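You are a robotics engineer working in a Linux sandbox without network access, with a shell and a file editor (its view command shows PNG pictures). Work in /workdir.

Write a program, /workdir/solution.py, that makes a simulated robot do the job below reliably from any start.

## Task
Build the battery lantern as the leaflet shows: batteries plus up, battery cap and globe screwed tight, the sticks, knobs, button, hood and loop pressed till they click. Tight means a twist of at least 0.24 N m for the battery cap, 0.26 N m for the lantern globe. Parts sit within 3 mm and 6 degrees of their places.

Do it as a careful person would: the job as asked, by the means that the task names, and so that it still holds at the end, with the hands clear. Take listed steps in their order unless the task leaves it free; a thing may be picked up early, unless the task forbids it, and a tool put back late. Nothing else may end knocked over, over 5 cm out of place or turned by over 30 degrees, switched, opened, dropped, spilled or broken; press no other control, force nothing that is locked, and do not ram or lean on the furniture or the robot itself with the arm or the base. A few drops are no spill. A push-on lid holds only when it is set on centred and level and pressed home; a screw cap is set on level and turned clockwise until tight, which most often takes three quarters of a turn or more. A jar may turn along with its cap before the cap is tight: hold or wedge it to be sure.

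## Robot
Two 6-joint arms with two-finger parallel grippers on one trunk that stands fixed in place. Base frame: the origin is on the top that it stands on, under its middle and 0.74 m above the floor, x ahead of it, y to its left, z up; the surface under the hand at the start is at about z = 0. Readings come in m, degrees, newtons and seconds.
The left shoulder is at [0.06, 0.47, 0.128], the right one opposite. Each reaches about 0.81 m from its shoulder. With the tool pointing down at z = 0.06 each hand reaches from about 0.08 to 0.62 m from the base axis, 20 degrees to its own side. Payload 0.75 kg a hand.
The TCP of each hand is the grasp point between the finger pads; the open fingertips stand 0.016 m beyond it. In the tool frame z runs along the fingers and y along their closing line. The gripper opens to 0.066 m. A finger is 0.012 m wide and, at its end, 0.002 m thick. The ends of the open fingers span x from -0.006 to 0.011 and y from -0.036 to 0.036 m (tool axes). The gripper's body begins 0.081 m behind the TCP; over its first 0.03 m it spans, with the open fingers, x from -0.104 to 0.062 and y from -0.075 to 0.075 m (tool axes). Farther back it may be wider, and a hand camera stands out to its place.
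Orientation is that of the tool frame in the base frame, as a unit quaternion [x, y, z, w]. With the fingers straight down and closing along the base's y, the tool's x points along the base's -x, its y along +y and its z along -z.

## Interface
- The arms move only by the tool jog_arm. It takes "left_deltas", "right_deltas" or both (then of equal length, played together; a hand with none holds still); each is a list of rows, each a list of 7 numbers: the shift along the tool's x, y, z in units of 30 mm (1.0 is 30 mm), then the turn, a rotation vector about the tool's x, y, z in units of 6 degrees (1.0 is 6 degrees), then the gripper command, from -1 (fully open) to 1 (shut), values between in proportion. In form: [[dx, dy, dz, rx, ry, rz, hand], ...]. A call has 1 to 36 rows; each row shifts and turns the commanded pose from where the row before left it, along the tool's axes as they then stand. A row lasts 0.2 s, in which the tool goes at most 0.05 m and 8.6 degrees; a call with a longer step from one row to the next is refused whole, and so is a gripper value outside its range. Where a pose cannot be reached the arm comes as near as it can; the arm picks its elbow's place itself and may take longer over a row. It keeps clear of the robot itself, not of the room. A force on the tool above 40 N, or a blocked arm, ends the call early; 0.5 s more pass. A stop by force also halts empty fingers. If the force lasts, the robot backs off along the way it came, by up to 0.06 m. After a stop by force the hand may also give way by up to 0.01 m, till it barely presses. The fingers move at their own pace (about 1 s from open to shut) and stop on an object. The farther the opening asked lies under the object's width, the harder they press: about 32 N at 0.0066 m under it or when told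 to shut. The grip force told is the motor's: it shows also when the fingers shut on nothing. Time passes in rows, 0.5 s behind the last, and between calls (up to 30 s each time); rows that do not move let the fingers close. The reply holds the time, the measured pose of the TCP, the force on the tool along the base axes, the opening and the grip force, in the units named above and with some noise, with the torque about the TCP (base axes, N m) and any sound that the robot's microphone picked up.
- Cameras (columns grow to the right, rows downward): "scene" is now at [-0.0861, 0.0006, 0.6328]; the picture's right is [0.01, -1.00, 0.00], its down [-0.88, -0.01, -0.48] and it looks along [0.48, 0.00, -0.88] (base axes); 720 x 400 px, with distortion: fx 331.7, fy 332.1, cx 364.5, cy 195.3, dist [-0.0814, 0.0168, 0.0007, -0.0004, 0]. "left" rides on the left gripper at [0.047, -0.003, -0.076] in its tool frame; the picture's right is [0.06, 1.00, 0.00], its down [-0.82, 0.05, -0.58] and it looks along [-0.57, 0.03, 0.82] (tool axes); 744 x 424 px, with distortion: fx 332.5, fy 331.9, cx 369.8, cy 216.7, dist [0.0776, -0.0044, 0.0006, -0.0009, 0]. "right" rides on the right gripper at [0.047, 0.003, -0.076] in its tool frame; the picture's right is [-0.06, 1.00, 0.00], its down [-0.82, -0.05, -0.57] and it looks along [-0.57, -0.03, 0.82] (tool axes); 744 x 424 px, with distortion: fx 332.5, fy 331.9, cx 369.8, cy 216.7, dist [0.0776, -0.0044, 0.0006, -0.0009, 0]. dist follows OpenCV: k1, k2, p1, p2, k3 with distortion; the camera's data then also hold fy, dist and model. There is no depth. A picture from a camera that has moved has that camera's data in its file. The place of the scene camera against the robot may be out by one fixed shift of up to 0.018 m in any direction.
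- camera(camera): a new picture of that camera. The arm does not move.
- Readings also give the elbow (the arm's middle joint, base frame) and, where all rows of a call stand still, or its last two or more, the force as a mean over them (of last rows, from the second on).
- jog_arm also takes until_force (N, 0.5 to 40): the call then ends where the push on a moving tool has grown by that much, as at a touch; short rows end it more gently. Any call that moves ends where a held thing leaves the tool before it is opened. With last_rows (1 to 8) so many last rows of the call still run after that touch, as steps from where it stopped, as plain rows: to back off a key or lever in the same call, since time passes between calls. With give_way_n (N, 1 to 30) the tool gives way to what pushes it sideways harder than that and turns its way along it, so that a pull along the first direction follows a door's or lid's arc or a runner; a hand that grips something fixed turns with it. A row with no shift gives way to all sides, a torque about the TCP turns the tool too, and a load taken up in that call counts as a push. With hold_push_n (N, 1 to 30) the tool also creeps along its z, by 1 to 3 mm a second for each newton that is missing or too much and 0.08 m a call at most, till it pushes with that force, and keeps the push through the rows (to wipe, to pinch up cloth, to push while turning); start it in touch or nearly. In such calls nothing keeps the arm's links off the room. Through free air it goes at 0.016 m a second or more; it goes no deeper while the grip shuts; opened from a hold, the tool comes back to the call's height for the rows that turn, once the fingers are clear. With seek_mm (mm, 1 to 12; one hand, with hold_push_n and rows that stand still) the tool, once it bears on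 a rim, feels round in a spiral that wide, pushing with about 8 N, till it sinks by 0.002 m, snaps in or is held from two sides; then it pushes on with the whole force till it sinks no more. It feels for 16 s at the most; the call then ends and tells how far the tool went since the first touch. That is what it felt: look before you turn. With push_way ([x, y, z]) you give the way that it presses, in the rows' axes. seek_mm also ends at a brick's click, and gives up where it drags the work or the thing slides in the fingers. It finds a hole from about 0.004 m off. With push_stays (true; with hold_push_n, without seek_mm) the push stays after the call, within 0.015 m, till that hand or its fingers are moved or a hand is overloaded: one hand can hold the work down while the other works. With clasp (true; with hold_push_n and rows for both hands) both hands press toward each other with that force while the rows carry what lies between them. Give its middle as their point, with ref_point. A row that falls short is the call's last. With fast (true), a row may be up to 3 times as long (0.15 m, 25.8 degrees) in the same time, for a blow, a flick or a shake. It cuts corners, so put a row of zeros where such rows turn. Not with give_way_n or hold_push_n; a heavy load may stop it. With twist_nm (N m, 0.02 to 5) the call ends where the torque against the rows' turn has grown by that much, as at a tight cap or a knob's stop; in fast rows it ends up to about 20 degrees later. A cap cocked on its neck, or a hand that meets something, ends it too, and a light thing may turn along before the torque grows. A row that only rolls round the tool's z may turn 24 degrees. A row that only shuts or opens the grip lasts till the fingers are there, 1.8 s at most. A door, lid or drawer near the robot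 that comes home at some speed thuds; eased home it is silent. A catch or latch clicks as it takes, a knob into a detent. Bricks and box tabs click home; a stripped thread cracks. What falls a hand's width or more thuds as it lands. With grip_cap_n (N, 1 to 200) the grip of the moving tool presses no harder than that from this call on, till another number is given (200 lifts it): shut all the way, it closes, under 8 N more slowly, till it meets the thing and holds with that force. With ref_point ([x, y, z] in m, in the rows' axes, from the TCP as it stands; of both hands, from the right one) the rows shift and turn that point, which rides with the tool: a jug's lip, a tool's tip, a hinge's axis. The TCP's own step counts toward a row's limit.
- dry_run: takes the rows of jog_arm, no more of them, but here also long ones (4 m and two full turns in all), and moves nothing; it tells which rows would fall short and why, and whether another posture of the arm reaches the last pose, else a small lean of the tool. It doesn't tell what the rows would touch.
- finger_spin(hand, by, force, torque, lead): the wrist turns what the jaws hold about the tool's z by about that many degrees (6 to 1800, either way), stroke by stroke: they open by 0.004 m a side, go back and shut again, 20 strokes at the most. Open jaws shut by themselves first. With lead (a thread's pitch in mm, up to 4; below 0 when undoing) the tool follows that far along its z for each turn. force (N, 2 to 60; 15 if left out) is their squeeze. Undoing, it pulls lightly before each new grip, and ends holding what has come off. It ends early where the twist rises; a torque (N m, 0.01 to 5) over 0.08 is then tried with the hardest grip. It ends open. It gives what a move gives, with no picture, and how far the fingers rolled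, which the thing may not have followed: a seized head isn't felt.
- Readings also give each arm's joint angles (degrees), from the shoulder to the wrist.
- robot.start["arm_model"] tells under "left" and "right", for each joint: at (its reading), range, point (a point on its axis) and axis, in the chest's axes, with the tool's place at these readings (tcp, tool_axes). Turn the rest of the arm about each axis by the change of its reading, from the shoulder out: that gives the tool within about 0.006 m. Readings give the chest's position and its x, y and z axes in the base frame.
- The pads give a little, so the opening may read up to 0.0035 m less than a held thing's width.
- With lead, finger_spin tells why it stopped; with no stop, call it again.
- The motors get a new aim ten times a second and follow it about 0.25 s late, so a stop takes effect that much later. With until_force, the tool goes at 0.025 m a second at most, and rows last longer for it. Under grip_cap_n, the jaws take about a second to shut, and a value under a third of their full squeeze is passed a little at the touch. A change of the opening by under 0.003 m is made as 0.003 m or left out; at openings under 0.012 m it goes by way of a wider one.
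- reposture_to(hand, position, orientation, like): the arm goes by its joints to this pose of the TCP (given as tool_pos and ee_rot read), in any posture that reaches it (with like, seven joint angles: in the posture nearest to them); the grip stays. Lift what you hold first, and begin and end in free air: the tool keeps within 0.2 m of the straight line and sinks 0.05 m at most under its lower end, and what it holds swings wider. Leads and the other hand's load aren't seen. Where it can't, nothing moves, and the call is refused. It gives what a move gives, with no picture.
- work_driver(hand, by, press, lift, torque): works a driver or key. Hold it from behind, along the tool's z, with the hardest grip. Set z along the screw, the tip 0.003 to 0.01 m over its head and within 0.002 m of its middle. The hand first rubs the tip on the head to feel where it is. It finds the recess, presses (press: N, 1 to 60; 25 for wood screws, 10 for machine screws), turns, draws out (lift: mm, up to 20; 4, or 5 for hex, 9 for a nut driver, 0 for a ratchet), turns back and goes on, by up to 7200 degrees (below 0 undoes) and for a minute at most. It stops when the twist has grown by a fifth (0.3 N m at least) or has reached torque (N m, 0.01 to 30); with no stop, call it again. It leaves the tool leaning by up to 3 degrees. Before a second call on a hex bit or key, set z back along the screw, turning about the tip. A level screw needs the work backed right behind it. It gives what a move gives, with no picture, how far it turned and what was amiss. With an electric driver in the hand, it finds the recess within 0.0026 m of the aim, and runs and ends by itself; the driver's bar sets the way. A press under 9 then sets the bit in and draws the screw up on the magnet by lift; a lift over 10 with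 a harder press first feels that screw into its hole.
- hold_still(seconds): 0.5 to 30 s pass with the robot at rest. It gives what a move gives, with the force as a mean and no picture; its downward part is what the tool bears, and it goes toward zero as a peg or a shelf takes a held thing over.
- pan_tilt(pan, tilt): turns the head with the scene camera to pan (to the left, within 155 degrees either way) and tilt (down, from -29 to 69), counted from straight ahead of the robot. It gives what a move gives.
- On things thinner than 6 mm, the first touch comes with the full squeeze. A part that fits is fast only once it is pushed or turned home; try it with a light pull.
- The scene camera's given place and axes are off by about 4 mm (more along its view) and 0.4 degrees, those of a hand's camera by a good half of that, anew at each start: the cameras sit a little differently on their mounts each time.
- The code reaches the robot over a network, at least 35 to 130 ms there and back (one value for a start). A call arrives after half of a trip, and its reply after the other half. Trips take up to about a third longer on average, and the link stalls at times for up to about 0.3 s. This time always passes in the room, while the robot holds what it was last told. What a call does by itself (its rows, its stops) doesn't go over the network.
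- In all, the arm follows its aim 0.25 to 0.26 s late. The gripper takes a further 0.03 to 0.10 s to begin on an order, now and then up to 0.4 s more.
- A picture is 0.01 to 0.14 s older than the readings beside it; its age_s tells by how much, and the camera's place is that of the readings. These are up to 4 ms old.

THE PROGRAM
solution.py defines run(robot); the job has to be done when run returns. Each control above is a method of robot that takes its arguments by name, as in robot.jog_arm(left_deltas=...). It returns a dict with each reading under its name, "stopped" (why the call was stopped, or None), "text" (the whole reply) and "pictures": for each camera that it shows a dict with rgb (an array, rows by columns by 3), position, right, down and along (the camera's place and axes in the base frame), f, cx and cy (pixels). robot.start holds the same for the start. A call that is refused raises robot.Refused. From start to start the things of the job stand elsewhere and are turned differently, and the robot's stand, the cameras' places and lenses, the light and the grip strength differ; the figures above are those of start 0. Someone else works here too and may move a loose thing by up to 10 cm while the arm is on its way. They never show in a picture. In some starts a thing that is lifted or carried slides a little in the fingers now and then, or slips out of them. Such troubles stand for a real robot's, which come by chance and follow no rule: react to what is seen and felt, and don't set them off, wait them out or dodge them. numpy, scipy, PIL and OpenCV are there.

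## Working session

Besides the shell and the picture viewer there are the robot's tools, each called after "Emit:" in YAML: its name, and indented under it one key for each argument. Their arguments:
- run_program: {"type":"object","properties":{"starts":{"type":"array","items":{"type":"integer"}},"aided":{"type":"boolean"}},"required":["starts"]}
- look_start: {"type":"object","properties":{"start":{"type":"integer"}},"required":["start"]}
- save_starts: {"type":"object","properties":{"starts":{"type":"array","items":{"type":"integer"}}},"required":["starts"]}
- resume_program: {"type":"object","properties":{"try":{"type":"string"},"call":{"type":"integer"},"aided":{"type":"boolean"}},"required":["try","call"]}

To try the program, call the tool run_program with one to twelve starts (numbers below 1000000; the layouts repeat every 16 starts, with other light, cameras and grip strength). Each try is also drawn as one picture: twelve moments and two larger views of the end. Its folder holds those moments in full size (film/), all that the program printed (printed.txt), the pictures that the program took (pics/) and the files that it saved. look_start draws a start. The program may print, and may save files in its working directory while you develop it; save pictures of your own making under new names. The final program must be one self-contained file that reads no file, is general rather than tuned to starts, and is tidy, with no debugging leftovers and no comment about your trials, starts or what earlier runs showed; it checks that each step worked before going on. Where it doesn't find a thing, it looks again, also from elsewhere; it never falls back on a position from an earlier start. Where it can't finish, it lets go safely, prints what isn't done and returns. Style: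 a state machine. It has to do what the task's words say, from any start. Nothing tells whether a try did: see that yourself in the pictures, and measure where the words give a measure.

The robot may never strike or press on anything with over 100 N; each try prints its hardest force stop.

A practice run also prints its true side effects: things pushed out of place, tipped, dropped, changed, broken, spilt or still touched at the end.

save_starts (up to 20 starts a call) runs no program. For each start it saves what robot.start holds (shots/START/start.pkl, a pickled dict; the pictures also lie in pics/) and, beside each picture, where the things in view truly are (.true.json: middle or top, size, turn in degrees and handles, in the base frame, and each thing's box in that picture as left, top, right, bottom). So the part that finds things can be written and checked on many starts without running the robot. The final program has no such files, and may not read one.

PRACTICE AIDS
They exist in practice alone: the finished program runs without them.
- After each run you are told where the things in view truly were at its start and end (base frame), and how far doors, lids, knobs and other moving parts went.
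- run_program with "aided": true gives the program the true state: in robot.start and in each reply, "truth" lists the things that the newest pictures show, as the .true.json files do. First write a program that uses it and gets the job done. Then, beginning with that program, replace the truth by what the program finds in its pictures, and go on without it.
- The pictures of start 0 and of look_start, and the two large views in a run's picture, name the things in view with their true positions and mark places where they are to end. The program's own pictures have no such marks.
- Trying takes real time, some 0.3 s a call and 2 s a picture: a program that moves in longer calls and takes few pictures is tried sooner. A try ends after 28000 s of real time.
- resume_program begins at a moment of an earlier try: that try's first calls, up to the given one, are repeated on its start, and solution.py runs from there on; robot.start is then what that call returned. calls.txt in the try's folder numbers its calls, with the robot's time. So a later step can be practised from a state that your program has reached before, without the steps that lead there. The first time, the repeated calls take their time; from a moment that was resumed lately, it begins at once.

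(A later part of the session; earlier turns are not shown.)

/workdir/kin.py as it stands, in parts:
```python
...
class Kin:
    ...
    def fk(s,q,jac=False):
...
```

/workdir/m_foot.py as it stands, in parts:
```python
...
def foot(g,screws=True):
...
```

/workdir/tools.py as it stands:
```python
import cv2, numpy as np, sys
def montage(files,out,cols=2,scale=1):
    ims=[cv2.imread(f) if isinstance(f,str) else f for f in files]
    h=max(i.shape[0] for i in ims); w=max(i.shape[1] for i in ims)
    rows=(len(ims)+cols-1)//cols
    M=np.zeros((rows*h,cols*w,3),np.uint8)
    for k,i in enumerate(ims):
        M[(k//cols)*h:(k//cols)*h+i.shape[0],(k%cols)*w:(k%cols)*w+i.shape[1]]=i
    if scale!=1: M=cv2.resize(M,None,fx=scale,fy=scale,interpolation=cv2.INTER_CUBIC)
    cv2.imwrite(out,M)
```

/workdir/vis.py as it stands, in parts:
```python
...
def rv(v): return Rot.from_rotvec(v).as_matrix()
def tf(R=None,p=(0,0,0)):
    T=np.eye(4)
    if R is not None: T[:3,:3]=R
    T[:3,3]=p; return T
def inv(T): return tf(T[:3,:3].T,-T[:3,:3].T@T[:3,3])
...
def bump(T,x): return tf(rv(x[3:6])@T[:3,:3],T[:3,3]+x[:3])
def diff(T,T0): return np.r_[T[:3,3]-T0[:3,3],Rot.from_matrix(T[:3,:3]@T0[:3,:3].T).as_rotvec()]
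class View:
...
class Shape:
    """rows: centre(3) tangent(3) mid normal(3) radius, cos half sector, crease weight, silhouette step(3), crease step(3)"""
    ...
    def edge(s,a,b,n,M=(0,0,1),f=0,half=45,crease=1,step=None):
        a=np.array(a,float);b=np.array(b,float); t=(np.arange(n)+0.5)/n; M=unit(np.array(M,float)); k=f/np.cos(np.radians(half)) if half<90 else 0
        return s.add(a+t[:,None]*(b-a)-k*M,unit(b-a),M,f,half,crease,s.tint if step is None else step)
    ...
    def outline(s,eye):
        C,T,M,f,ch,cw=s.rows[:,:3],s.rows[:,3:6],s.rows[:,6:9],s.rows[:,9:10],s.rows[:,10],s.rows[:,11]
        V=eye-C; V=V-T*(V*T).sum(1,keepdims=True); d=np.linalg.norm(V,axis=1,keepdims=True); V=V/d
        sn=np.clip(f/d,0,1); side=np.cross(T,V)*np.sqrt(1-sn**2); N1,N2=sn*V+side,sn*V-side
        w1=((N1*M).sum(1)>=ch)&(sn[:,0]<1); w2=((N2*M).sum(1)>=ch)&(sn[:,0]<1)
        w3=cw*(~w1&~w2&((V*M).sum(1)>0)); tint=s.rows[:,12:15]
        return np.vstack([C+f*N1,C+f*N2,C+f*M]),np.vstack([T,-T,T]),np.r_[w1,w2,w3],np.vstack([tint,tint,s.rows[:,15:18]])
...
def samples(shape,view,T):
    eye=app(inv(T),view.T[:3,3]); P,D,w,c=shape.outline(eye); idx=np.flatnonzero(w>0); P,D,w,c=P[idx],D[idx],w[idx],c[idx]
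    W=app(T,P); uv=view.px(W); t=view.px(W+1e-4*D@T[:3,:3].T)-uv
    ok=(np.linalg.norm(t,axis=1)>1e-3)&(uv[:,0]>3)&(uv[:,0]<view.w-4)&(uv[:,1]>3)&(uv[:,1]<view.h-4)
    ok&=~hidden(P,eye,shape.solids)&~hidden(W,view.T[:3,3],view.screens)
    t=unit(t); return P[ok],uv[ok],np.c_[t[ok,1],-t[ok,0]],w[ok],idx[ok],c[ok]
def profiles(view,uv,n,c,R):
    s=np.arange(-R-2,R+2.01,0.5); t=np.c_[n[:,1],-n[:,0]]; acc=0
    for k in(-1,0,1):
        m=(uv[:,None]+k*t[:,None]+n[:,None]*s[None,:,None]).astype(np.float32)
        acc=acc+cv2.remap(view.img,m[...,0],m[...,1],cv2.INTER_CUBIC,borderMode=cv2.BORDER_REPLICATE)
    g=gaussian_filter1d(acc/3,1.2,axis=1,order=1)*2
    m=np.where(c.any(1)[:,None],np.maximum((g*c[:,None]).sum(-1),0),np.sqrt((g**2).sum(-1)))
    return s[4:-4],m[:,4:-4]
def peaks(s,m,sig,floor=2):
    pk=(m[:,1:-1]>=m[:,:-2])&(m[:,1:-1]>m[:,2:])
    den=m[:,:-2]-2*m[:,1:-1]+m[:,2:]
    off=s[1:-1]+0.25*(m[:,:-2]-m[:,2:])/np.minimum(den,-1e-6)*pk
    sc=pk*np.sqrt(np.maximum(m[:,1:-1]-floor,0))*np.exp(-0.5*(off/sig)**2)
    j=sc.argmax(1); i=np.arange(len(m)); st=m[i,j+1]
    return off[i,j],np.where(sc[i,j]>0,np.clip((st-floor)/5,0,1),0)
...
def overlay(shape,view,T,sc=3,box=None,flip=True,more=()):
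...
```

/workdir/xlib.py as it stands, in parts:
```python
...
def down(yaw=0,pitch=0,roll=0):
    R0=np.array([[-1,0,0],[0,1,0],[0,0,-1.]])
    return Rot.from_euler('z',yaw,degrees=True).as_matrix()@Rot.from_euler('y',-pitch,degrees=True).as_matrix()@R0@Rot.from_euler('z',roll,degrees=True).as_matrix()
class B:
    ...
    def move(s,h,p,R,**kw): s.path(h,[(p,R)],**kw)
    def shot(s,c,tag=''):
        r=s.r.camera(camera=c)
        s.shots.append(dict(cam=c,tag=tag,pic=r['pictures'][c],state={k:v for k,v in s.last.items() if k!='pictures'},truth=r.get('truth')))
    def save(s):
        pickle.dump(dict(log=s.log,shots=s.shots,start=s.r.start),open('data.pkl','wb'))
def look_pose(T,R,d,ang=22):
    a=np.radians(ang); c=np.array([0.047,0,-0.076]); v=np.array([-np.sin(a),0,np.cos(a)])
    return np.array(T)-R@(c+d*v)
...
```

View /workdir/tmp/a.png

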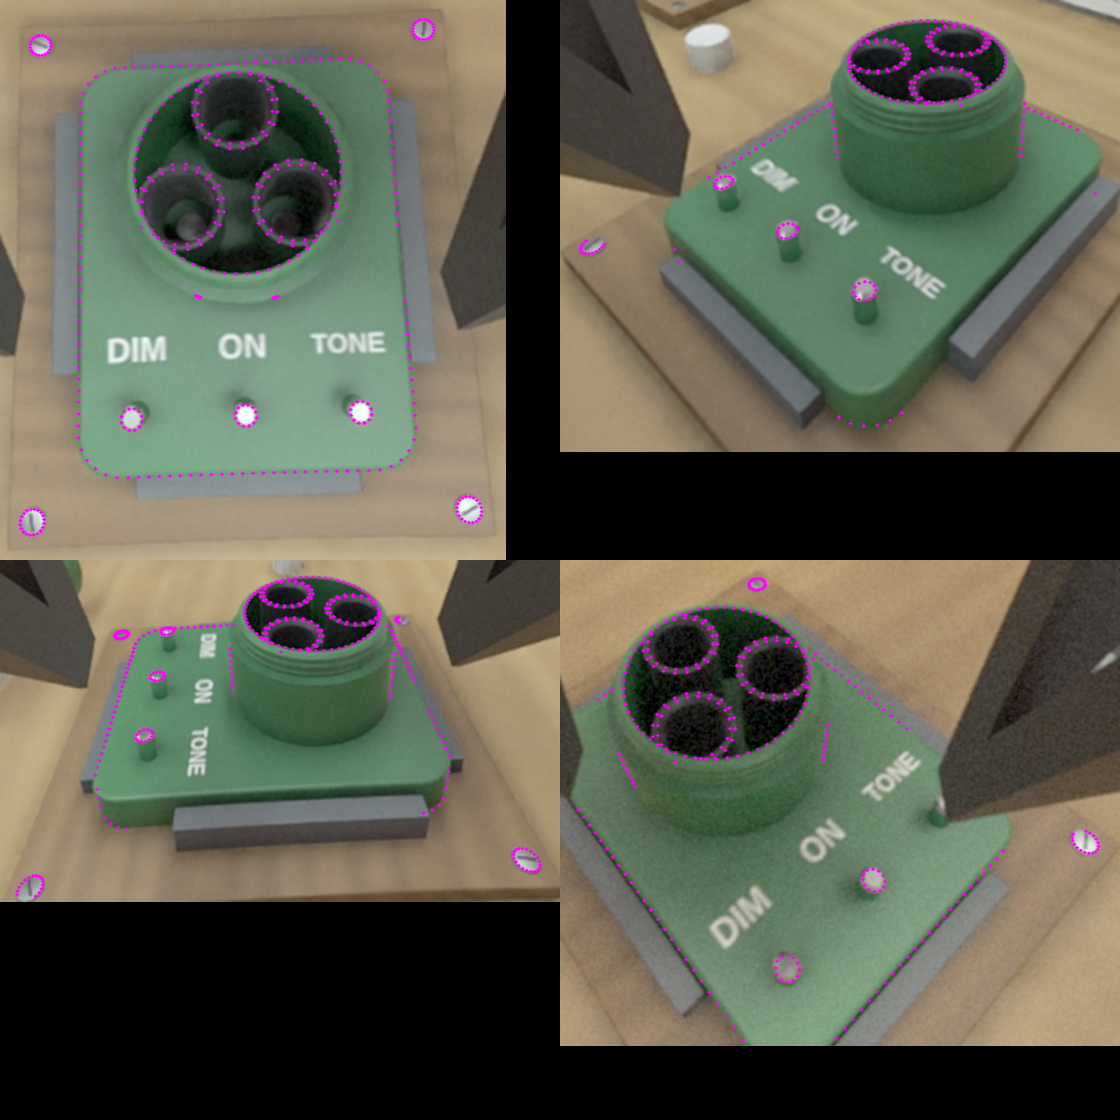

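```bash
cd /workdir; cat > t2.py <<'E'
import pickle
from vis import *
from kin import *
from scipy.optimize import least_squares
np.set_printoptions(suppress=True,precision=2,linewidth=160)
d=pickle.load(open('runs/005_start0/data.pkl','rb'))
S=[s for s in d['shots'] if s['tag']=='foot']; G,Ts=pickle.load(open('tmp/foot.pkl','rb'))
h='right';K=Kin(d['start'],h); D=[]
for s,T in zip(S,Ts):
    if s['cam']!=h: continue
    Tt=tf(Rot.from_quat(s['state'][h+'_ee_rot']).as_matrix(),s['state'][h+'_tool_pos']); v=View(s['pic'])
    q=np.radians(np.array(s['state'][h+'_joint angles'])[J]); 
    D.append((q,Tt,v.T,inv(v.T)@T))
Ms=[inv(Tt)@Tc for q,Tt,Tc,_ in D]; print(np.array([diff(M,Ms[0])*[1e3,1e3,1e3,57.3,57.3,57.3] for M in Ms]).std(0),Ms[0].round(4).tolist())
M=Ms[0]
def res(x,mode):
    r=[]
    for q,Tt,Tc,Tcf in D:
        p,R,Jm,Pp,A=K.fk(q,True)
        dq=x[:6].copy()
        if mode>=1:
            w=Pp[4]; tau=[np.cross(np.array([w-Pp[j],p-Pp[j]]),[0,0,-1])@A[j] for j in range(6)]
            dq+=x[18:24]*np.array([t[1] for t in tau])
        Ttrue=tf(*K.fk(q+dq)[::-1])@inv(tf(R,p))@Tc@bump(np.eye(4),x[6:12])
        X=Tcf.copy(); X[:3,3]*=1+x[12]
        r.append(diff(Ttrue@X,tf(rv([0,0,x[13]]),[0.315+x[14],-0.03+x[15],x[16]]))*[1e3/.3,1e3/.3,1e3/.3,573,573,573])
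    pr=np.r_[x[:6]/.03,x[6:9]/.002,x[9:12]/.005,x[12]/.02,x[13]/.005,x[14:17]/.0005,x[17],x[18:24]/.1]
    return np.r_[np.ravel(r),pr]
for mode in(0,1):
    o=least_squares(res,np.zeros(24),args=(mode,),x_scale=.01);x=o.x
    print('dq',np.degrees(x[:6]),'cam',x[6:9]*1e3,np.degrees(x[9:12]),'scale',x[12]*100,x[13:17]*1e3,'comp',np.degrees(x[18:]))
    print(o.fun[:6*len(D)].reshape(-1,6)*[.3,.3,.3,.1,.1,.1])
E
python3 t2.py
```

```text
[0.35 0.2  0.12 0.07 0.07 0.07] [[-0.0619, -0.816, -0.5747, 0.0473], [0.9981, -0.0518, -0.034, 0.0027], [-0.002, -0.5757, 0.8176, -0.0765], [0.0, 0.0, 0.0, 1.0]]
dq [-0.64  0.28 -0.15  2.15 -0.22 -2.64] cam [ 1.3  -1.43  3.59] [-0.    0.21 -0.  ] scale 0.02786288964653069 [3.35 0.96 1.54 0.66] comp [0. 0. 0. 0. 0. 0.]
[[-0.36  0.07 -0.32 -0.01  0.04 -0.03]
 [ 0.04 -0.25  0.34 -0.08  0.13 -0.05]
 [-0.02  0.1  -0.05  0.01  0.04  0.  ]
 [ 0.36  0.1   0.22 -0.03  0.04  0.02]
 [-0.03 -0.1  -0.02  0.03  0.12  0.05]
 [-0.07  0.08  0.14  0.08 -0.03  0.13]
 [ 0.24  0.07 -0.03  0.04  0.01  0.08]
 [-0.41 -0.32 -0.26  0.03 -0.01 -0.12]
 [ 0.02  0.01  0.01  0.    0.03  0.11]
 [-0.11  0.13 -0.06  0.01  0.14  0.07]
 [ 0.17  0.15  0.19  0.02 -0.01  0.02]
 [-0.22 -0.09  0.27 -0.04  0.11 -0.14]
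 [ 0.19  0.31  0.04  0.03  0.01 -0.07]
 [ 0.18  0.14 -0.09 -0.03  0.03 -0.04]
 [-0.71  0.05 -0.17  0.02  0.03  0.05]
 [ 1.08  0.1   0.02 -0.02  0.1  -0.07]]
dq [-0.64  0.12  0.31  2.15 -0.22 -2.66] cam [ 1.3  -1.82  4.16] [ 0.   0.2 -0. ] scale -0.008578207243818425 [3.52 0.73 1.13 0.52] comp [-0.    0.05 -1.14  1.3   1.04 -0.  ]
[[-0.38  0.08 -0.28 -0.    0.04 -0.03]
 [ 0.02 -0.26  0.37 -0.07  0.13 -0.05]
 [ 0.02 -0.03 -0.21 -0.04 -0.02 -0.01]
 [ 0.24  0.07  0.1   0.    0.12 -0.01]
 [-0.07 -0.17 -0.03  0.03  0.12  0.05]
 [ 0.06  0.13  0.19  0.08 -0.    0.1 ]
 [ 0.22  0.01 -0.03  0.04  0.    0.08]
 [-0.45 -0.25 -0.27 -0.01 -0.06 -0.08]
 [ 0.03 -0.01  0.03  0.    0.02  0.11]
 [-0.07  0.16 -0.01  0.02  0.13  0.08]
 [ 0.03  0.14  0.09  0.05  0.06  0.02]
 [-0.23 -0.08  0.31 -0.03  0.11 -0.14]
 [ 0.2   0.36  0.1   0.04  0.01 -0.07]
 [ 0.22  0.21 -0.02 -0.02  0.03 -0.04]
 [-0.61 -0.01 -0.2  -0.02 -0.04  0.07]
 [ 1.05  0.06  0.05 -0.01  0.1  -0.07]]
```

```bash
cd /workdir
cat > t3.py <<'E'
import pickle
from vis import *
from tools import *
np.set_printoptions(suppress=True,precision=2,linewidth=160)
acc={}
for i in range(16):
    s=pickle.load(open(f'shots/{i}/start.pkl','rb'))
    for h in('left','right'):
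        Tt=tf(Rot.from_quat(s[h+'_ee_rot']).as_matrix(),s[h+'_tool_pos']); v=View(s['pictures'][h]); M=inv(Tt)@v.T
        if i<5: print(i,h,M[:3,3]*1e3,M[:3,2],M[:3,0],v.f,v.c,v.d)
        v.T=M
        acc.setdefault(h,[]).append((v.rgb.max(2)<62).astype(np.float32))
ims=[]
for h in acc:
    m=np.mean(acc[h],0); ims.append(cv2.cvtColor((255-255*m[120:]).astype(np.uint8),cv2.COLOR_GRAY2BGR))
im=(255*(pickle.load(open('runs/005_start0/data.pkl','rb'))['shots'][18]['pic']['rgb'][120:,:,::-1]/255.)**0.45).astype(np.uint8)
montage(ims+[im],'tmp/a.png',1,1.3)
E
python3 t3.py
```

```text
0 left [ 47.49  -2.47 -75.18] [-0.57  0.04  0.82] [ 0.06  1.   -0.  ] [332.5 331.9] [369.8 216.7] [ 0.08 -0.    0.   -0.    0.  ]
0 right [ 46.65   2.53 -76.52] [-0.57 -0.03  0.82] [-0.06  1.   -0.  ] [332.5 331.9] [369.8 216.7] [ 0.08 -0.    0.   -0.    0.  ]
1 left [ 46.85  -2.58 -75.19] [-0.57  0.03  0.82] [0.06 1.   0.  ] [332.5 331.9] [369.8 216.7] [ 0.08 -0.    0.   -0.    0.  ]
1 right [ 47.35   2.85 -76.6 ] [-0.57 -0.04  0.82] [-0.06  1.    0.  ] [332.5 331.9] [369.8 216.7] [ 0.08 -0.    0.   -0.    0.  ]
2 left [ 46.85  -2.58 -75.19] [-0.57  0.04  0.82] [ 0.06  1.   -0.  ] [332.5 331.9] [369.8 216.7] [ 0.08 -0.    0.   -0.    0.  ]
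2 right [ 47.46   2.24 -76.9 ] [-0.57 -0.03  0.82] [-0.06  1.   -0.  ] [332.5 331.9] [369.8 216.7] [ 0.08 -0.    0.   -0.    0.  ]
3 left [ 47.14  -2.93 -75.21] [-0.57  0.03  0.82] [0.06 1.   0.  ] [332.5 331.9] [369.8 216.7] [ 0.08 -0.    0.   -0.    0.  ]
3 right [ 46.81   2.99 -77.01] [-0.57 -0.03  0.82] [-0.06  1.   -0.  ] [332.5 331.9] [369.8 216.7] [ 0.08 -0.    0.   -0.    0.  ]
4 left [ 46.79  -2.32 -74.9 ] [-0.57  0.04  0.82] [0.06 1.   0.  ] [332.5 331.9] [369.8 216.7] [ 0.08 -0.    0.   -0.    0.  ]
4 right [ 47.36   2.38 -77.  ] [-0.57 -0.03  0.82] [-0.06  1.    0.  ] [332.5 331.9] [369.8 216.7] [ 0.08 -0.    0.   -0.    0.  ]
```

View /workdir/tmp/a.png

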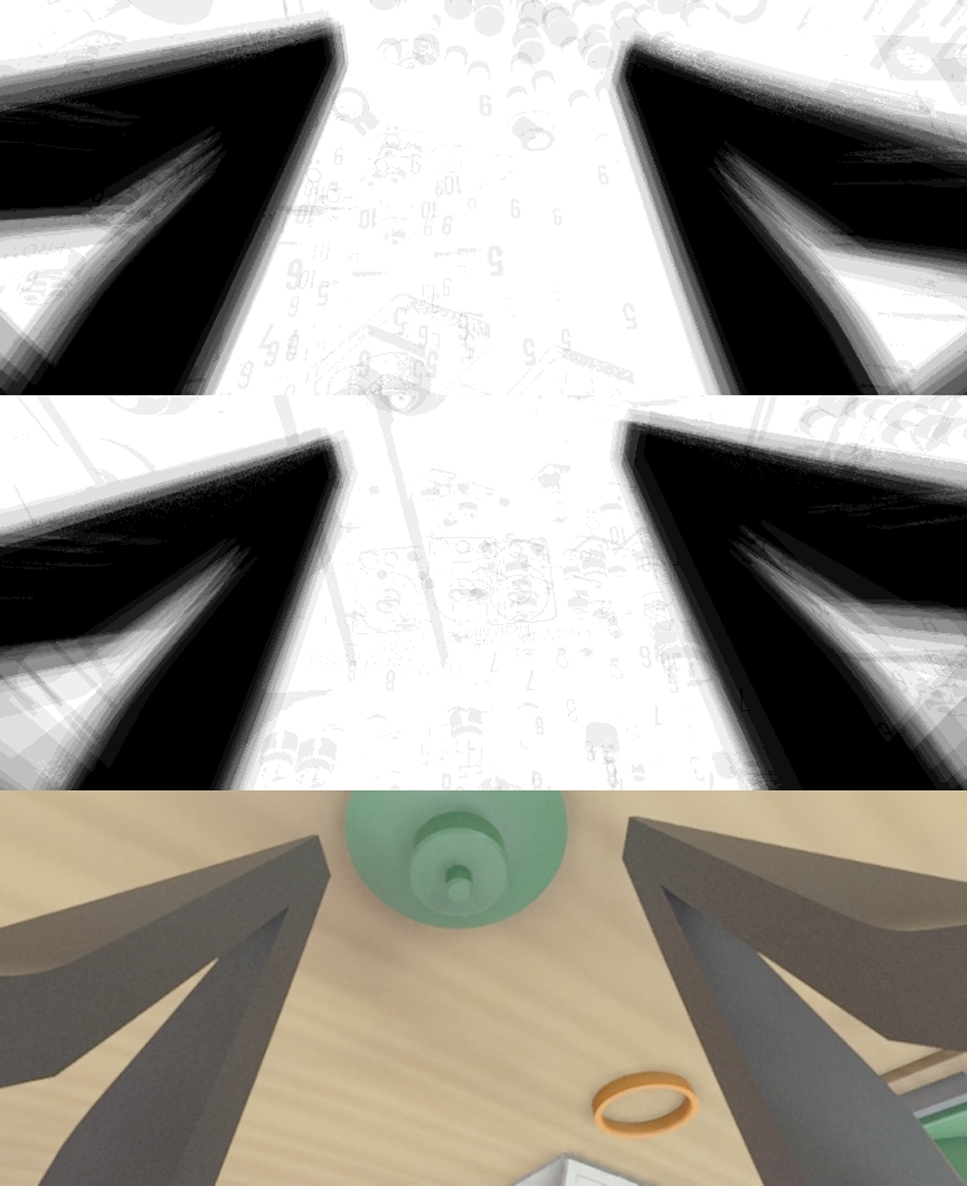

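```bash
cd /workdir; cat xlib.py > solution.py; cat >> solution.py <<'E'
def run(robot):
    b=B(robot)
    b.move('left',[0.30,0.25,0.2],down())
    b.move('right',[0.24,-0.27,0.10],down(-20))
    for g in(-1,-0.4,0.1,0.5,0.8,1):
        b.g['right']=g; b.move('right',*b.cmd['right']); b.last=robot.hold_still(seconds=0.6); b.shot('right','fing'); print(g,b.last['right_width'],b.last['right_finger_force'])
    b.g['right']=0.2
    b.move('right',[0.24,-0.27,0.16],down(-20))
    b.move('right',[0.26,-0.04,0.16],down(0))
    R=down(-90,50); b.move('left',look_pose([0.26,-0.04,0.19],R,0.22,35),R); b.shot('left','side')
    b.move('right',[0.26,-0.04,0.16],down(90)); b.shot('left','side')
    b.move('right',[0.26,-0.04,0.16],down(180)); b.shot('left','side')
    b.save()
E
```

```text
(no output)
```

Emit:
run_program:
  starts: [0,4]

```text
start 0: the program ran to its end; ended at 28 s after 28 calls; force stops 0; side effects: none; picture: runs/006_start0/film.png
truly, at the start (base frame, m): battery middle [0.265, 0.136, 0.025], turned -92.0 degrees; battery middle [0.117, 0.061, 0.025], turned 13.0 degrees; battery middle [0.287, 0.203, 0.025], turned -106.0 degrees; seal ring middle [0.407, -0.18, 0.004], turned -34.0 degrees; reflector cap middle [0.273, -0.155, 0.01], turned -167.0 degrees; battery cap middle [0.121, -0.089, 0.023], turned -106.0 degrees; led stick middle [0.407, 0.268, 0.044], turned -90.0 degrees; led stick middle [0.407, 0.22, 0.044], turned -90.0 degrees; led stick middle [0.407, 0.172, 0.044], turned -90.0 degrees; lantern globe middle [0.189, 0.02, 0.028], turned -8.0 degrees; lantern hood middle [0.329, -0.369, 0.019], turned 7.0 degrees; carry loop middle [0.088, 0.31, 0.006], turned 2.0 degrees; black knob middle [0.153,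 0.135, 0.008], turned 168.0 degrees; red button middle [0.344, 0.369, 0.008], turned -72.0 degrees; white knob middle [0.334, 0.102, 0.008], turned 27.0 degrees; lantern foot middle [0.315, -0.03, 0.03], turned -90.0 degrees
truly, at the end (base frame, m): battery middle [0.265, 0.136, 0.025], turned -92.0 degrees; battery middle [0.117, 0.061, 0.025], turned 13.0 degrees; battery middle [0.287, 0.203, 0.025], turned -106.0 degrees; seal ring middle [0.407, -0.18, 0.004], turned -34.0 degrees; reflector cap middle [0.273, -0.155, 0.01], turned -167.0 degrees; battery cap middle [0.121, -0.089, 0.023], turned -106.0 degrees; led stick middle [0.407, 0.268, 0.044], turned -90.0 degrees; led stick middle [0.407, 0.172, 0.044], turned -90.0 degrees; lantern globe middle [0.189, 0.02, 0.028], turned -8.0 degrees; lantern hood middle [0.329, -0.369, 0.019], turned 7.0 degrees; carry loop middle [0.088, 0.31, 0.006], turned 2.0 degrees; black knob middle [0.153, 0.135, 0.008], turned 168.0 degrees; red button middle [0.344, 0.369, 0.008], turned -72.0 degrees; white knob middle [0.334, 0.102, 0.008], turned 27.0 degrees; lantern foot middle [0.315, -0.03, 0.03], turned -90.0 degrees; lantern leaflet middle [0.573, 0.037, 0.133], turned -90.0 degrees
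move left [0.3  0.25 0.2 ] err mm [ 2.7  0.3 -1.1] deg [0.23 0.23 0.11] F [2.0, -1.1, 1.0] None dt 1.98 t 1.0
move right [ 0.24 -0.27  0.1 ] err mm [0.3 3.9 1. ] deg [ 0.34 -0.06  0.66] F [1.0, 0.8, 0.4] None dt 2.84 t 2.8
move right [ 0.24 -0.27  0.1 ] err mm [-0.3  3.2  0.6] deg [ 0.34 -0.06  0.66] F [1.3, 1.7, 0.7] None dt 1.48 t 3.5
-1 0.066 0.1
move right [ 0.24 -0.27  0.1 ] err mm [-0.2  3.1  0.3] deg [0.47 0.03 0.42] F [0.9, 1.1, -0.2] None dt 1.74 t 5.7
-0.4 0.0461 0.0
move right [ 0.24 -0.27  0.1 ] err mm [0.4 1.8 0.3] deg [ 0.32 -0.17  0.08] F [0.5, 0.6, -1.2] None dt 1.31 t 7.8
0.1 0.03 0.1
move right [ 0.24 -0.27  0.1 ] err mm [-0.2  2.4  0.1] deg [ 0.45 -0.08  0.08] F [1.3, 0.8, -0.9] None dt 2.19 t 10.0
0.5 0.017 0.1
move right [ 0.24 -0.27  0.1 ] err mm [0.  2.  0.1] deg [ 0.34 -0.06 -0.04] F [0.5, 1.3, -0.5] None dt 1.4 t 12.1
0.8 0.006 0.1
move right [ 0.24 -0.27  0.1 ] err mm [-0.6  2.3  0. ] deg [0.6  0.13 0.08] F [0.9, 0.4, 0.5] None dt 1.38 t 14.2
1 0.0 25.2
move right [ 0.24 -0.27  0.16] err mm [-2.4 -2.  -6. ] deg [-0.17  0.38  0.19] F [-0.2, 0.1, -1.5] None dt 1.58 t 16.5
move right [ 0.26 -0.04  0.16] err mm [ 1.6 -3.5 -0.8] deg [-0.11 -0.11 -0.69] F [-1.0, -2.5, -0.8] None dt 2.99 t 18.4
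move left [0.26   0.0907 0.1963] err mm [-1.1  1.6 -0.5] deg [ 0.42 -0.44  0.02] F [-0.8, -0.2, 0.0] None dt 4.02 t 21.5
move right [ 0.26 -0.04  0.16] err mm [ 2.4 -1.4  0.9] deg [-0.   -0.32 -0.65] F [-1.6, -0.6, -0.6] None dt 3.0 t 24.5
move right [ 0.26 -0.04  0.16] err mm [ 1.9 -0.5  1. ] deg [ 0.11 -0.46 -0.8 ] F [0.4, -1.3, -0.5] None dt 3.25 t 27.5

start 4: the program ran to its end; ended at 28 s after 28 calls; force stops 0; side effects: none; picture: runs/006_start4/film.png
truly, at the start (base frame, m): battery middle [0.425, 0.004, 0.025], turned 154.0 degrees; battery middle [0.214, 0.175, 0.025], turned 141.0 degrees; battery middle [0.107, 0.301, 0.025], turned -54.0 degrees; seal ring middle [0.167, -0.038, 0.004], turned -1.0 degrees; reflector cap middle [0.087, -0.092, 0.01], turned -16.0 degrees; battery cap middle [0.471, -0.248, 0.023], turned 72.0 degrees; led stick middle [0.407, 0.368, 0.044], turned -90.0 degrees; led stick middle [0.407, 0.32, 0.044], turned -90.0 degrees; led stick middle [0.407, 0.272, 0.044], turned -90.0 degrees; lantern globe middle [0.33, -0.24, 0.028], turned -153.0 degrees; lantern hood middle [0.091, -0.31, 0.019], turned -141.0 degrees; carry loop middle [0.503, 0.296, 0.006], turned 135.0 degrees; black knob middle [0.263, 0.235, 0.008], turned 108.0 degrees; red button middle [0.444, 0.18, 0.008], turned 175.0 degrees; white knob middle [0.429, 0.114, 0.008], turned 143.0 degrees; lantern foot middle [0.315, 0.07, 0.03], turned -90.0 degrees
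truly, at the end (base frame, m): battery middle [0.425, 0.004, 0.025], turned 154.0 degrees; battery middle [0.214, 0.175, 0.025], turned 141.0 degrees; battery middle [0.107, 0.301, 0.025], turned -54.0 degrees; seal ring middle [0.167, -0.038, 0.004], turned -1.0 degrees; reflector cap middle [0.087, -0.092, 0.01], turned -16.0 degrees; battery cap middle [0.471, -0.248, 0.023], turned 72.0 degrees; led stick middle [0.407, 0.368, 0.044], turned -90.0 degrees; led stick middle [0.407, 0.32, 0.044], turned -90.0 degrees; led stick middle [0.407, 0.272, 0.044], turned -90.0 degrees; lantern globe middle [0.33, -0.24, 0.028], turned -153.0 degrees; lantern hood middle [0.091, -0.31, 0.019], turned -141.0 degrees; black knob middle [0.263, 0.235, 0.008], turned 108.0 degrees; red button middle [0.444, 0.18, 0.008], turned 175.0 degrees; white knob middle [0.429, 0.114, 0.008], turned 143.0 degrees; lantern foot middle [0.315, 0.07, 0.03], turned -90.0 degrees; lantern leaflet middle [0.604, 0.025, 0.133], turned -86.0 degrees
move left [0.3  0.25 0.2 ] err mm [ 2.7 -0.2  0.7] deg [ 0.11  0.   -0.11] F [1.5, -1.0, 0.5] None dt 1.62 t 1.0
move right [ 0.24 -0.27  0.1 ] err mm [1.3 1.8 0.9] deg [ 0.21 -0.15  0.89] F [0.1, 1.4, -0.4] None dt 3.0 t 2.9
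move right [ 0.24 -0.27  0.1 ] err mm [1.8 0.9 0.5] deg [ 0.43 -0.19  0.66] F [1.2, 1.6, -0.2] None dt 1.35 t 3.6
-1 0.066 0.0
move right [ 0.24 -0.27  0.1 ] err mm [1.4 0.9 0.4] deg [ 0.45 -0.08  0.66] F [1.0, 1.9, 0.1] None dt 1.65 t 6.0
-0.4 0.0459 0.1
move right [ 0.24 -0.27  0.1 ] err mm [1.1 0.8 0.2] deg [0.47 0.03 0.42] F [0.7, 1.9, -0.7] None dt 1.18 t 8.2
0.1 0.03 0.0
move right [ 0.24 -0.27  0.1 ] err mm [1.5 0.5 0.3] deg [ 0.45 -0.08 -0.04] F [1.1, 1.1, 0.2] None dt 1.56 t 10.4
0.5 0.0172 0.1
move right [ 0.24 -0.27  0.1 ] err mm [1.1 0.7 0.2] deg [ 0.47  0.03 -0.04] F [0.6, 2.0, -0.1] None dt 1.3 t 12.5
0.8 0.0059 0.0
move right [ 0.24 -0.27  0.1 ] err mm [ 1.2 -0.1  0.2] deg [ 0.32 -0.17  0.08] F [0.4, 0.8, -0.7] None dt 1.45 t 14.7
1 0.0 25.7
move right [ 0.24 -0.27  0.16] err mm [-1.1 -1.8 -5.3] deg [-0.03  0.47  0.08] F [-0.8, -0.4, -0.2] None dt 1.15 t 16.9
move right [ 0.26 -0.04  0.16] err mm [ 0.  -4.3  0.9] deg [-0.11 -0.11 -0.57] F [-0.3, -2.2, -0.7] None dt 3.01 t 18.6
move left [0.26   0.0907 0.1963] err mm [-0.3  0.6  3.9] deg [-0.23 -1.02  0.12] F [-0.3, -1.4, 0.9] None dt 5.15 t 21.8
move right [ 0.26 -0.04  0.16] err mm [ 1.5 -1.8  0.9] deg [-0.08 -0.24 -0.81] F [-0.9, -1.9, -0.4] None dt 3.46 t 24.8
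move right [ 0.26 -0.04  0.16] err mm [ 1.8 -0.8  1.1] deg [-0.   -0.34 -0.8 ] F [-0.6, -0.5, -0.2] None dt 4.53 t 27.9
```

```bash
cd /workdir; stat -c '%y %n' runs/006_start*/{data.pkl,solution.py,pics/000_scene.png}; python3 -c "
from tools import *
import pickle
S=pickle.load(open('runs/006_start0/data.pkl','rb'))['shots']
g=lambda i:(255*(S[i]['pic']['rgb'][:,:,::-1]/255.)**0.45).astype(np.uint8)
montage([g(2),g(5),g(6)[::-1,::-1],g(7)[::-1,::-1]],'tmp/a.png',2,1)
"
```

```text
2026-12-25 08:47:55.972133865 +0000 runs/006_start0/data.pkl
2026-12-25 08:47:53.736133788 +0000 runs/006_start4/data.pkl
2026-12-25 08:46:51.566935940 +0000 runs/006_start0/solution.py
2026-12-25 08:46:49.320135459 +0000 runs/006_start4/solution.py
1970-01-01 00:00:00.000000000 +0000 runs/006_start0/pics/000_scene.png
1970-01-01 00:00:00.000000000 +0000 runs/006_start4/pics/000_scene.png
```

View /workdir/tmp/a.png

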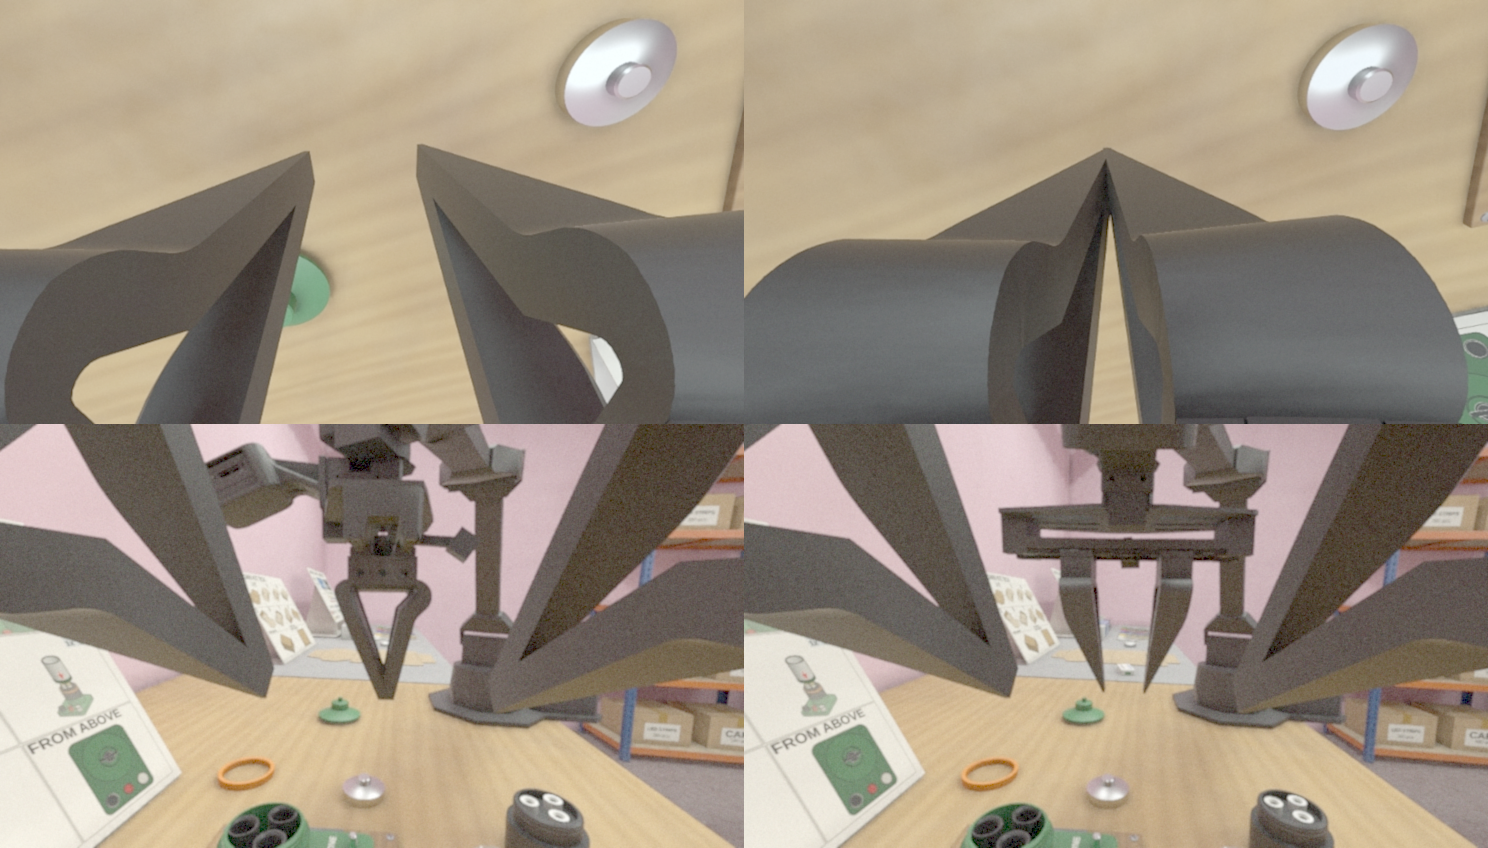

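```bash
cd /workdir; cat > t4.py <<'E'
import pickle
from vis import *
from tools import *
np.set_printoptions(suppress=True,precision=2,linewidth=160)
def toolT(s,h): return tf(Rot.from_quat(s[h+'_ee_rot']).as_matrix(),s[h+'_tool_pos'])
G=dict(xa=-4,xb=5,zt=16,yt=0,yt2=0,x1=-18,y1=2,xo=6,yo=1,x2=21,y2=12,xw=0,yw=0,zw=0,x3=-8,y3=18,x4=11,y4=2,xv=0,yv=4)
def fing(g,w):
    s=Shape(DARK)
    for k in(-1,1):
        def e(a,b,n):
            a,b=[(p[0],k*(w/2+p[1]),p[2]) for p in(a,b)]
            if k>0:a,b=b,a
            s.edge(a,b,n,(1,0,-1),half=0)
        e((g['xb'],g['yt'],g['zt']),(g['xa'],g['yt2'],g['zt']),14)
        e((g['xa'],g['yt2'],g['zt']),(g['x1'],g['y1'],-30),40)
        e((g['x2'],g['y2'],-16),(g['xo'],g['yo'],g['zt']),40)
    return s
groups=[]
for i in range(16):
    s=pickle.load(open(f'shots/{i}/start.pkl','rb'))
    for h in('left','right'):
        v=View(s['pictures'][h]); v.T=inv(toolT(s,h))@v.T; groups.append([(v,66.)])
Mn={h:np.mean([g[0][0].T for g in groups[k::2]],0) for k,h in enumerate(('left','right'))}
for k,g in enumerate(groups):
    M=Mn[('left','right')[k%2]]; u,_,vt=np.linalg.svd(M[:3,:3]); g[0][0].T=tf(u@vt,M[:3,3])
print(groups[0][0][0].T.round(4).tolist(),groups[1][0][0].T.round(4).tolist())
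for i in(0,4):
    for s in pickle.load(open(f'runs/006_start{i}/data.pkl','rb'))['shots'][1:5]:
        groups[2*i+1].append((View(s['pic'],groups[1][0][0].T),s['state']['right_width']*1e3))
if __name__=='__main__':
    v=groups[1][0][0]
    for name,uv in dict(tipfar=[(254,154),(479,143)],tipnear=[(245,126+28),(486,140)]).items(): pass
    montage([overlay(fing(G,w),v,np.eye(4),1.5,[100,120,650,424],False) for v,w in groups[1][:3:2]],'tmp/a.png',1)
E
python3 t4.py
```

```text
[[0.0601, -0.8164, -0.5744, 0.0471], [0.9982, 0.0493, 0.0344, -0.0028], [0.0002, -0.5754, 0.8178, -0.0751], [0.0, 0.0, 0.0, 1.0]] [[-0.0601, -0.8163, -0.5745, 0.047], [0.9982, -0.0493, -0.0343, 0.0028], [-0.0003, -0.5755, 0.8178, -0.077], [0.0, 0.0, 0.0, 1.0]]
```

View /workdir/tmp/a.png

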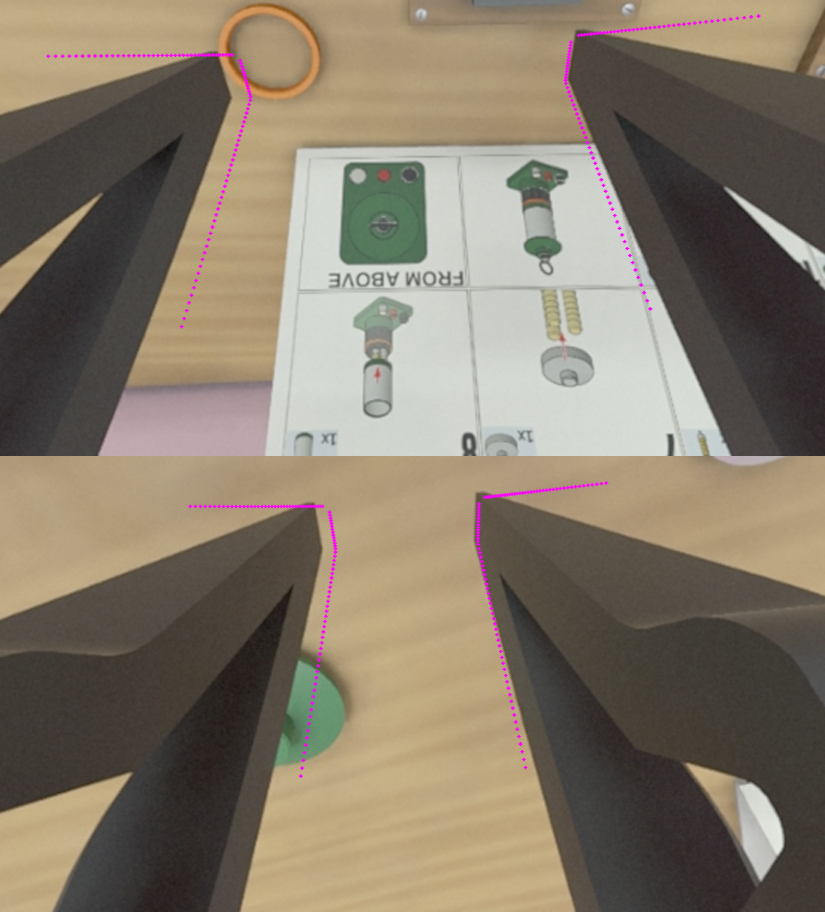

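```bash
cd /workdir; sed -i 's/if k>0:a,b=b,a/if k<0:a,b=b,a/; s/x2=21,y2=12/x2=15,y2=14/; s/y1=2,/y1=3.5,/' t4.py; cat > t5.py <<'E'
from t4 import *
sd=[.002,.002,.002,.004,.004,.004]; L=np.diag(1/np.array(sd)**2)
free='xa xb yt yt2 x1 y1 xo yo x2 y2 zt'.split(); m=len(free); G0=dict(G)
# unknown: camera mount bump per group
Ms=[g[0][0].T.copy() for g in groups]; M0=[M.copy() for M in Ms]
for it,sg in enumerate((12,10,8,6,5,4,3,2,2,1.5,1,1,1)):
    A=np.eye(m)/3**2; b=-np.array([G[k]-G0[k] for k in free])/3**2; keep=[]; q=[]
    for g,M,Mz in zip(groups,Ms,M0):
        Jp=[];Jg=[];W=[];O=[]
        for v,w in g:
            v.T=M; P,uv,n,w0,idx,col=samples(fing(G,w),v,np.eye(4)); off,ww=peaks(*profiles(v,uv,n,col,int(2*sg+1)),sg)
            Jg.append(np.array([((v.px(fing({**G,k:G[k]+.01},w).outline(M[:3,3])[0][idx])-uv)*n).sum(1)/.01 for k in free]).T)
            j=[]
            for e in np.eye(6): v.T=bump(M,e*1e-5); j.append(((v.px(P)-uv)*n).sum(1)/1e-5)
            v.T=M; Jp.append(np.array(j).T); W.append(ww/(1+(off/(.5*sg))**2)/max(1,sg/2)**2); O.append(off); 
        Jp,Jg,W,O=np.vstack(Jp),np.vstack(Jg),np.concatenate(W),np.concatenate(O); q.append(np.median(abs(O)))
        Hp=np.linalg.inv(Jp.T@(Jp*W[:,None])+L); Hpg=Jp.T@(Jg*W[:,None]); bp=Jp.T@(W*O)-L@diff(M,Mz)
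        A+=Jg.T@(Jg*W[:,None])-Hpg.T@Hp@Hpg; b+=Jg.T@(W*O)-Hpg.T@Hp@bp; keep.append((Hp,Hpg,bp))
    dg=np.linalg.solve(A,b)
    for k,d in zip(free,dg): G[k]+=d
    Ms=[bump(M,Hp@(bp-Hpg@dg)) for M,(Hp,Hpg,bp) in zip(Ms,keep)]
print({k:round(float(G[k]),2) for k in free},np.sqrt(np.diag(np.linalg.inv(A))),np.array(q))
D=np.array([diff(M,Mz)*[1e3,1e3,1e3,57.3,57.3,57.3] for M,Mz in zip(Ms,M0)]); print(D[:4],D[0::2].mean(0),D[1::2].mean(0),D.std(0),np.sqrt(np.diag(keep[0][0]))*[1e3,1e3,1e3,57.3,57.3,57.3])
for v,w in groups[1]: v.T=Ms[1]
montage([overlay(fing(G,w),v,np.eye(4),1.5,[100,120,650,334],False) for v,w in groups[1][:5:2]],'tmp/a.png',1)
E
python3 t5.py
```

```text
[[0.0601, -0.8164, -0.5744, 0.0471], [0.9982, 0.0493, 0.0344, -0.0028], [0.0002, -0.5754, 0.8178, -0.0751], [0.0, 0.0, 0.0, 1.0]] [[-0.0601, -0.8163, -0.5745, 0.047], [0.9982, -0.0493, -0.0343, 0.0028], [-0.0003, -0.5755, 0.8178, -0.077], [0.0, 0.0, 0.0, 1.0]]
{'xa': -2.0, 'xb': 5.0, 'yt': -0.04, 'yt2': -0.06, 'x1': -18.68, 'y1': 4.6, 'xo': 7.82, 'yo': 2.08, 'x2': 14.27, 'y2': 15.8, 'zt': 15.91} [0.35 3.   0.03 0.03 0.38 0.05 0.36 0.23 0.36 0.26 0.36] [0.08 0.1  0.06 0.08 0.06 0.06 0.09 0.05 0.07 0.17 0.06 0.07 0.06 0.06 0.07 0.07 0.05 0.08 0.06 0.07 0.07 0.06 0.06 0.06 0.06 0.1  0.07 0.06 0.06 0.06 0.07
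 0.06]
[[-0.81  1.36 -0.79 -0.18  0.01 -0.2 ]
 [-1.7   1.44  5.71 -0.08  0.1   0.13]
 [-3.54 -0.05  0.41 -0.06 -0.04 -0.18]
 [-2.7   0.85  1.77  0.17 -0.12  0.12]] [ 0.26 -0.21 -1.46 -0.11 -0.04 -0.13] [-0.33  0.25  1.44  0.07  0.04  0.03] [1.81 1.41 2.62 0.16 0.09 0.14] [0.14 0.23 0.15 0.11 0.12 0.07]
```

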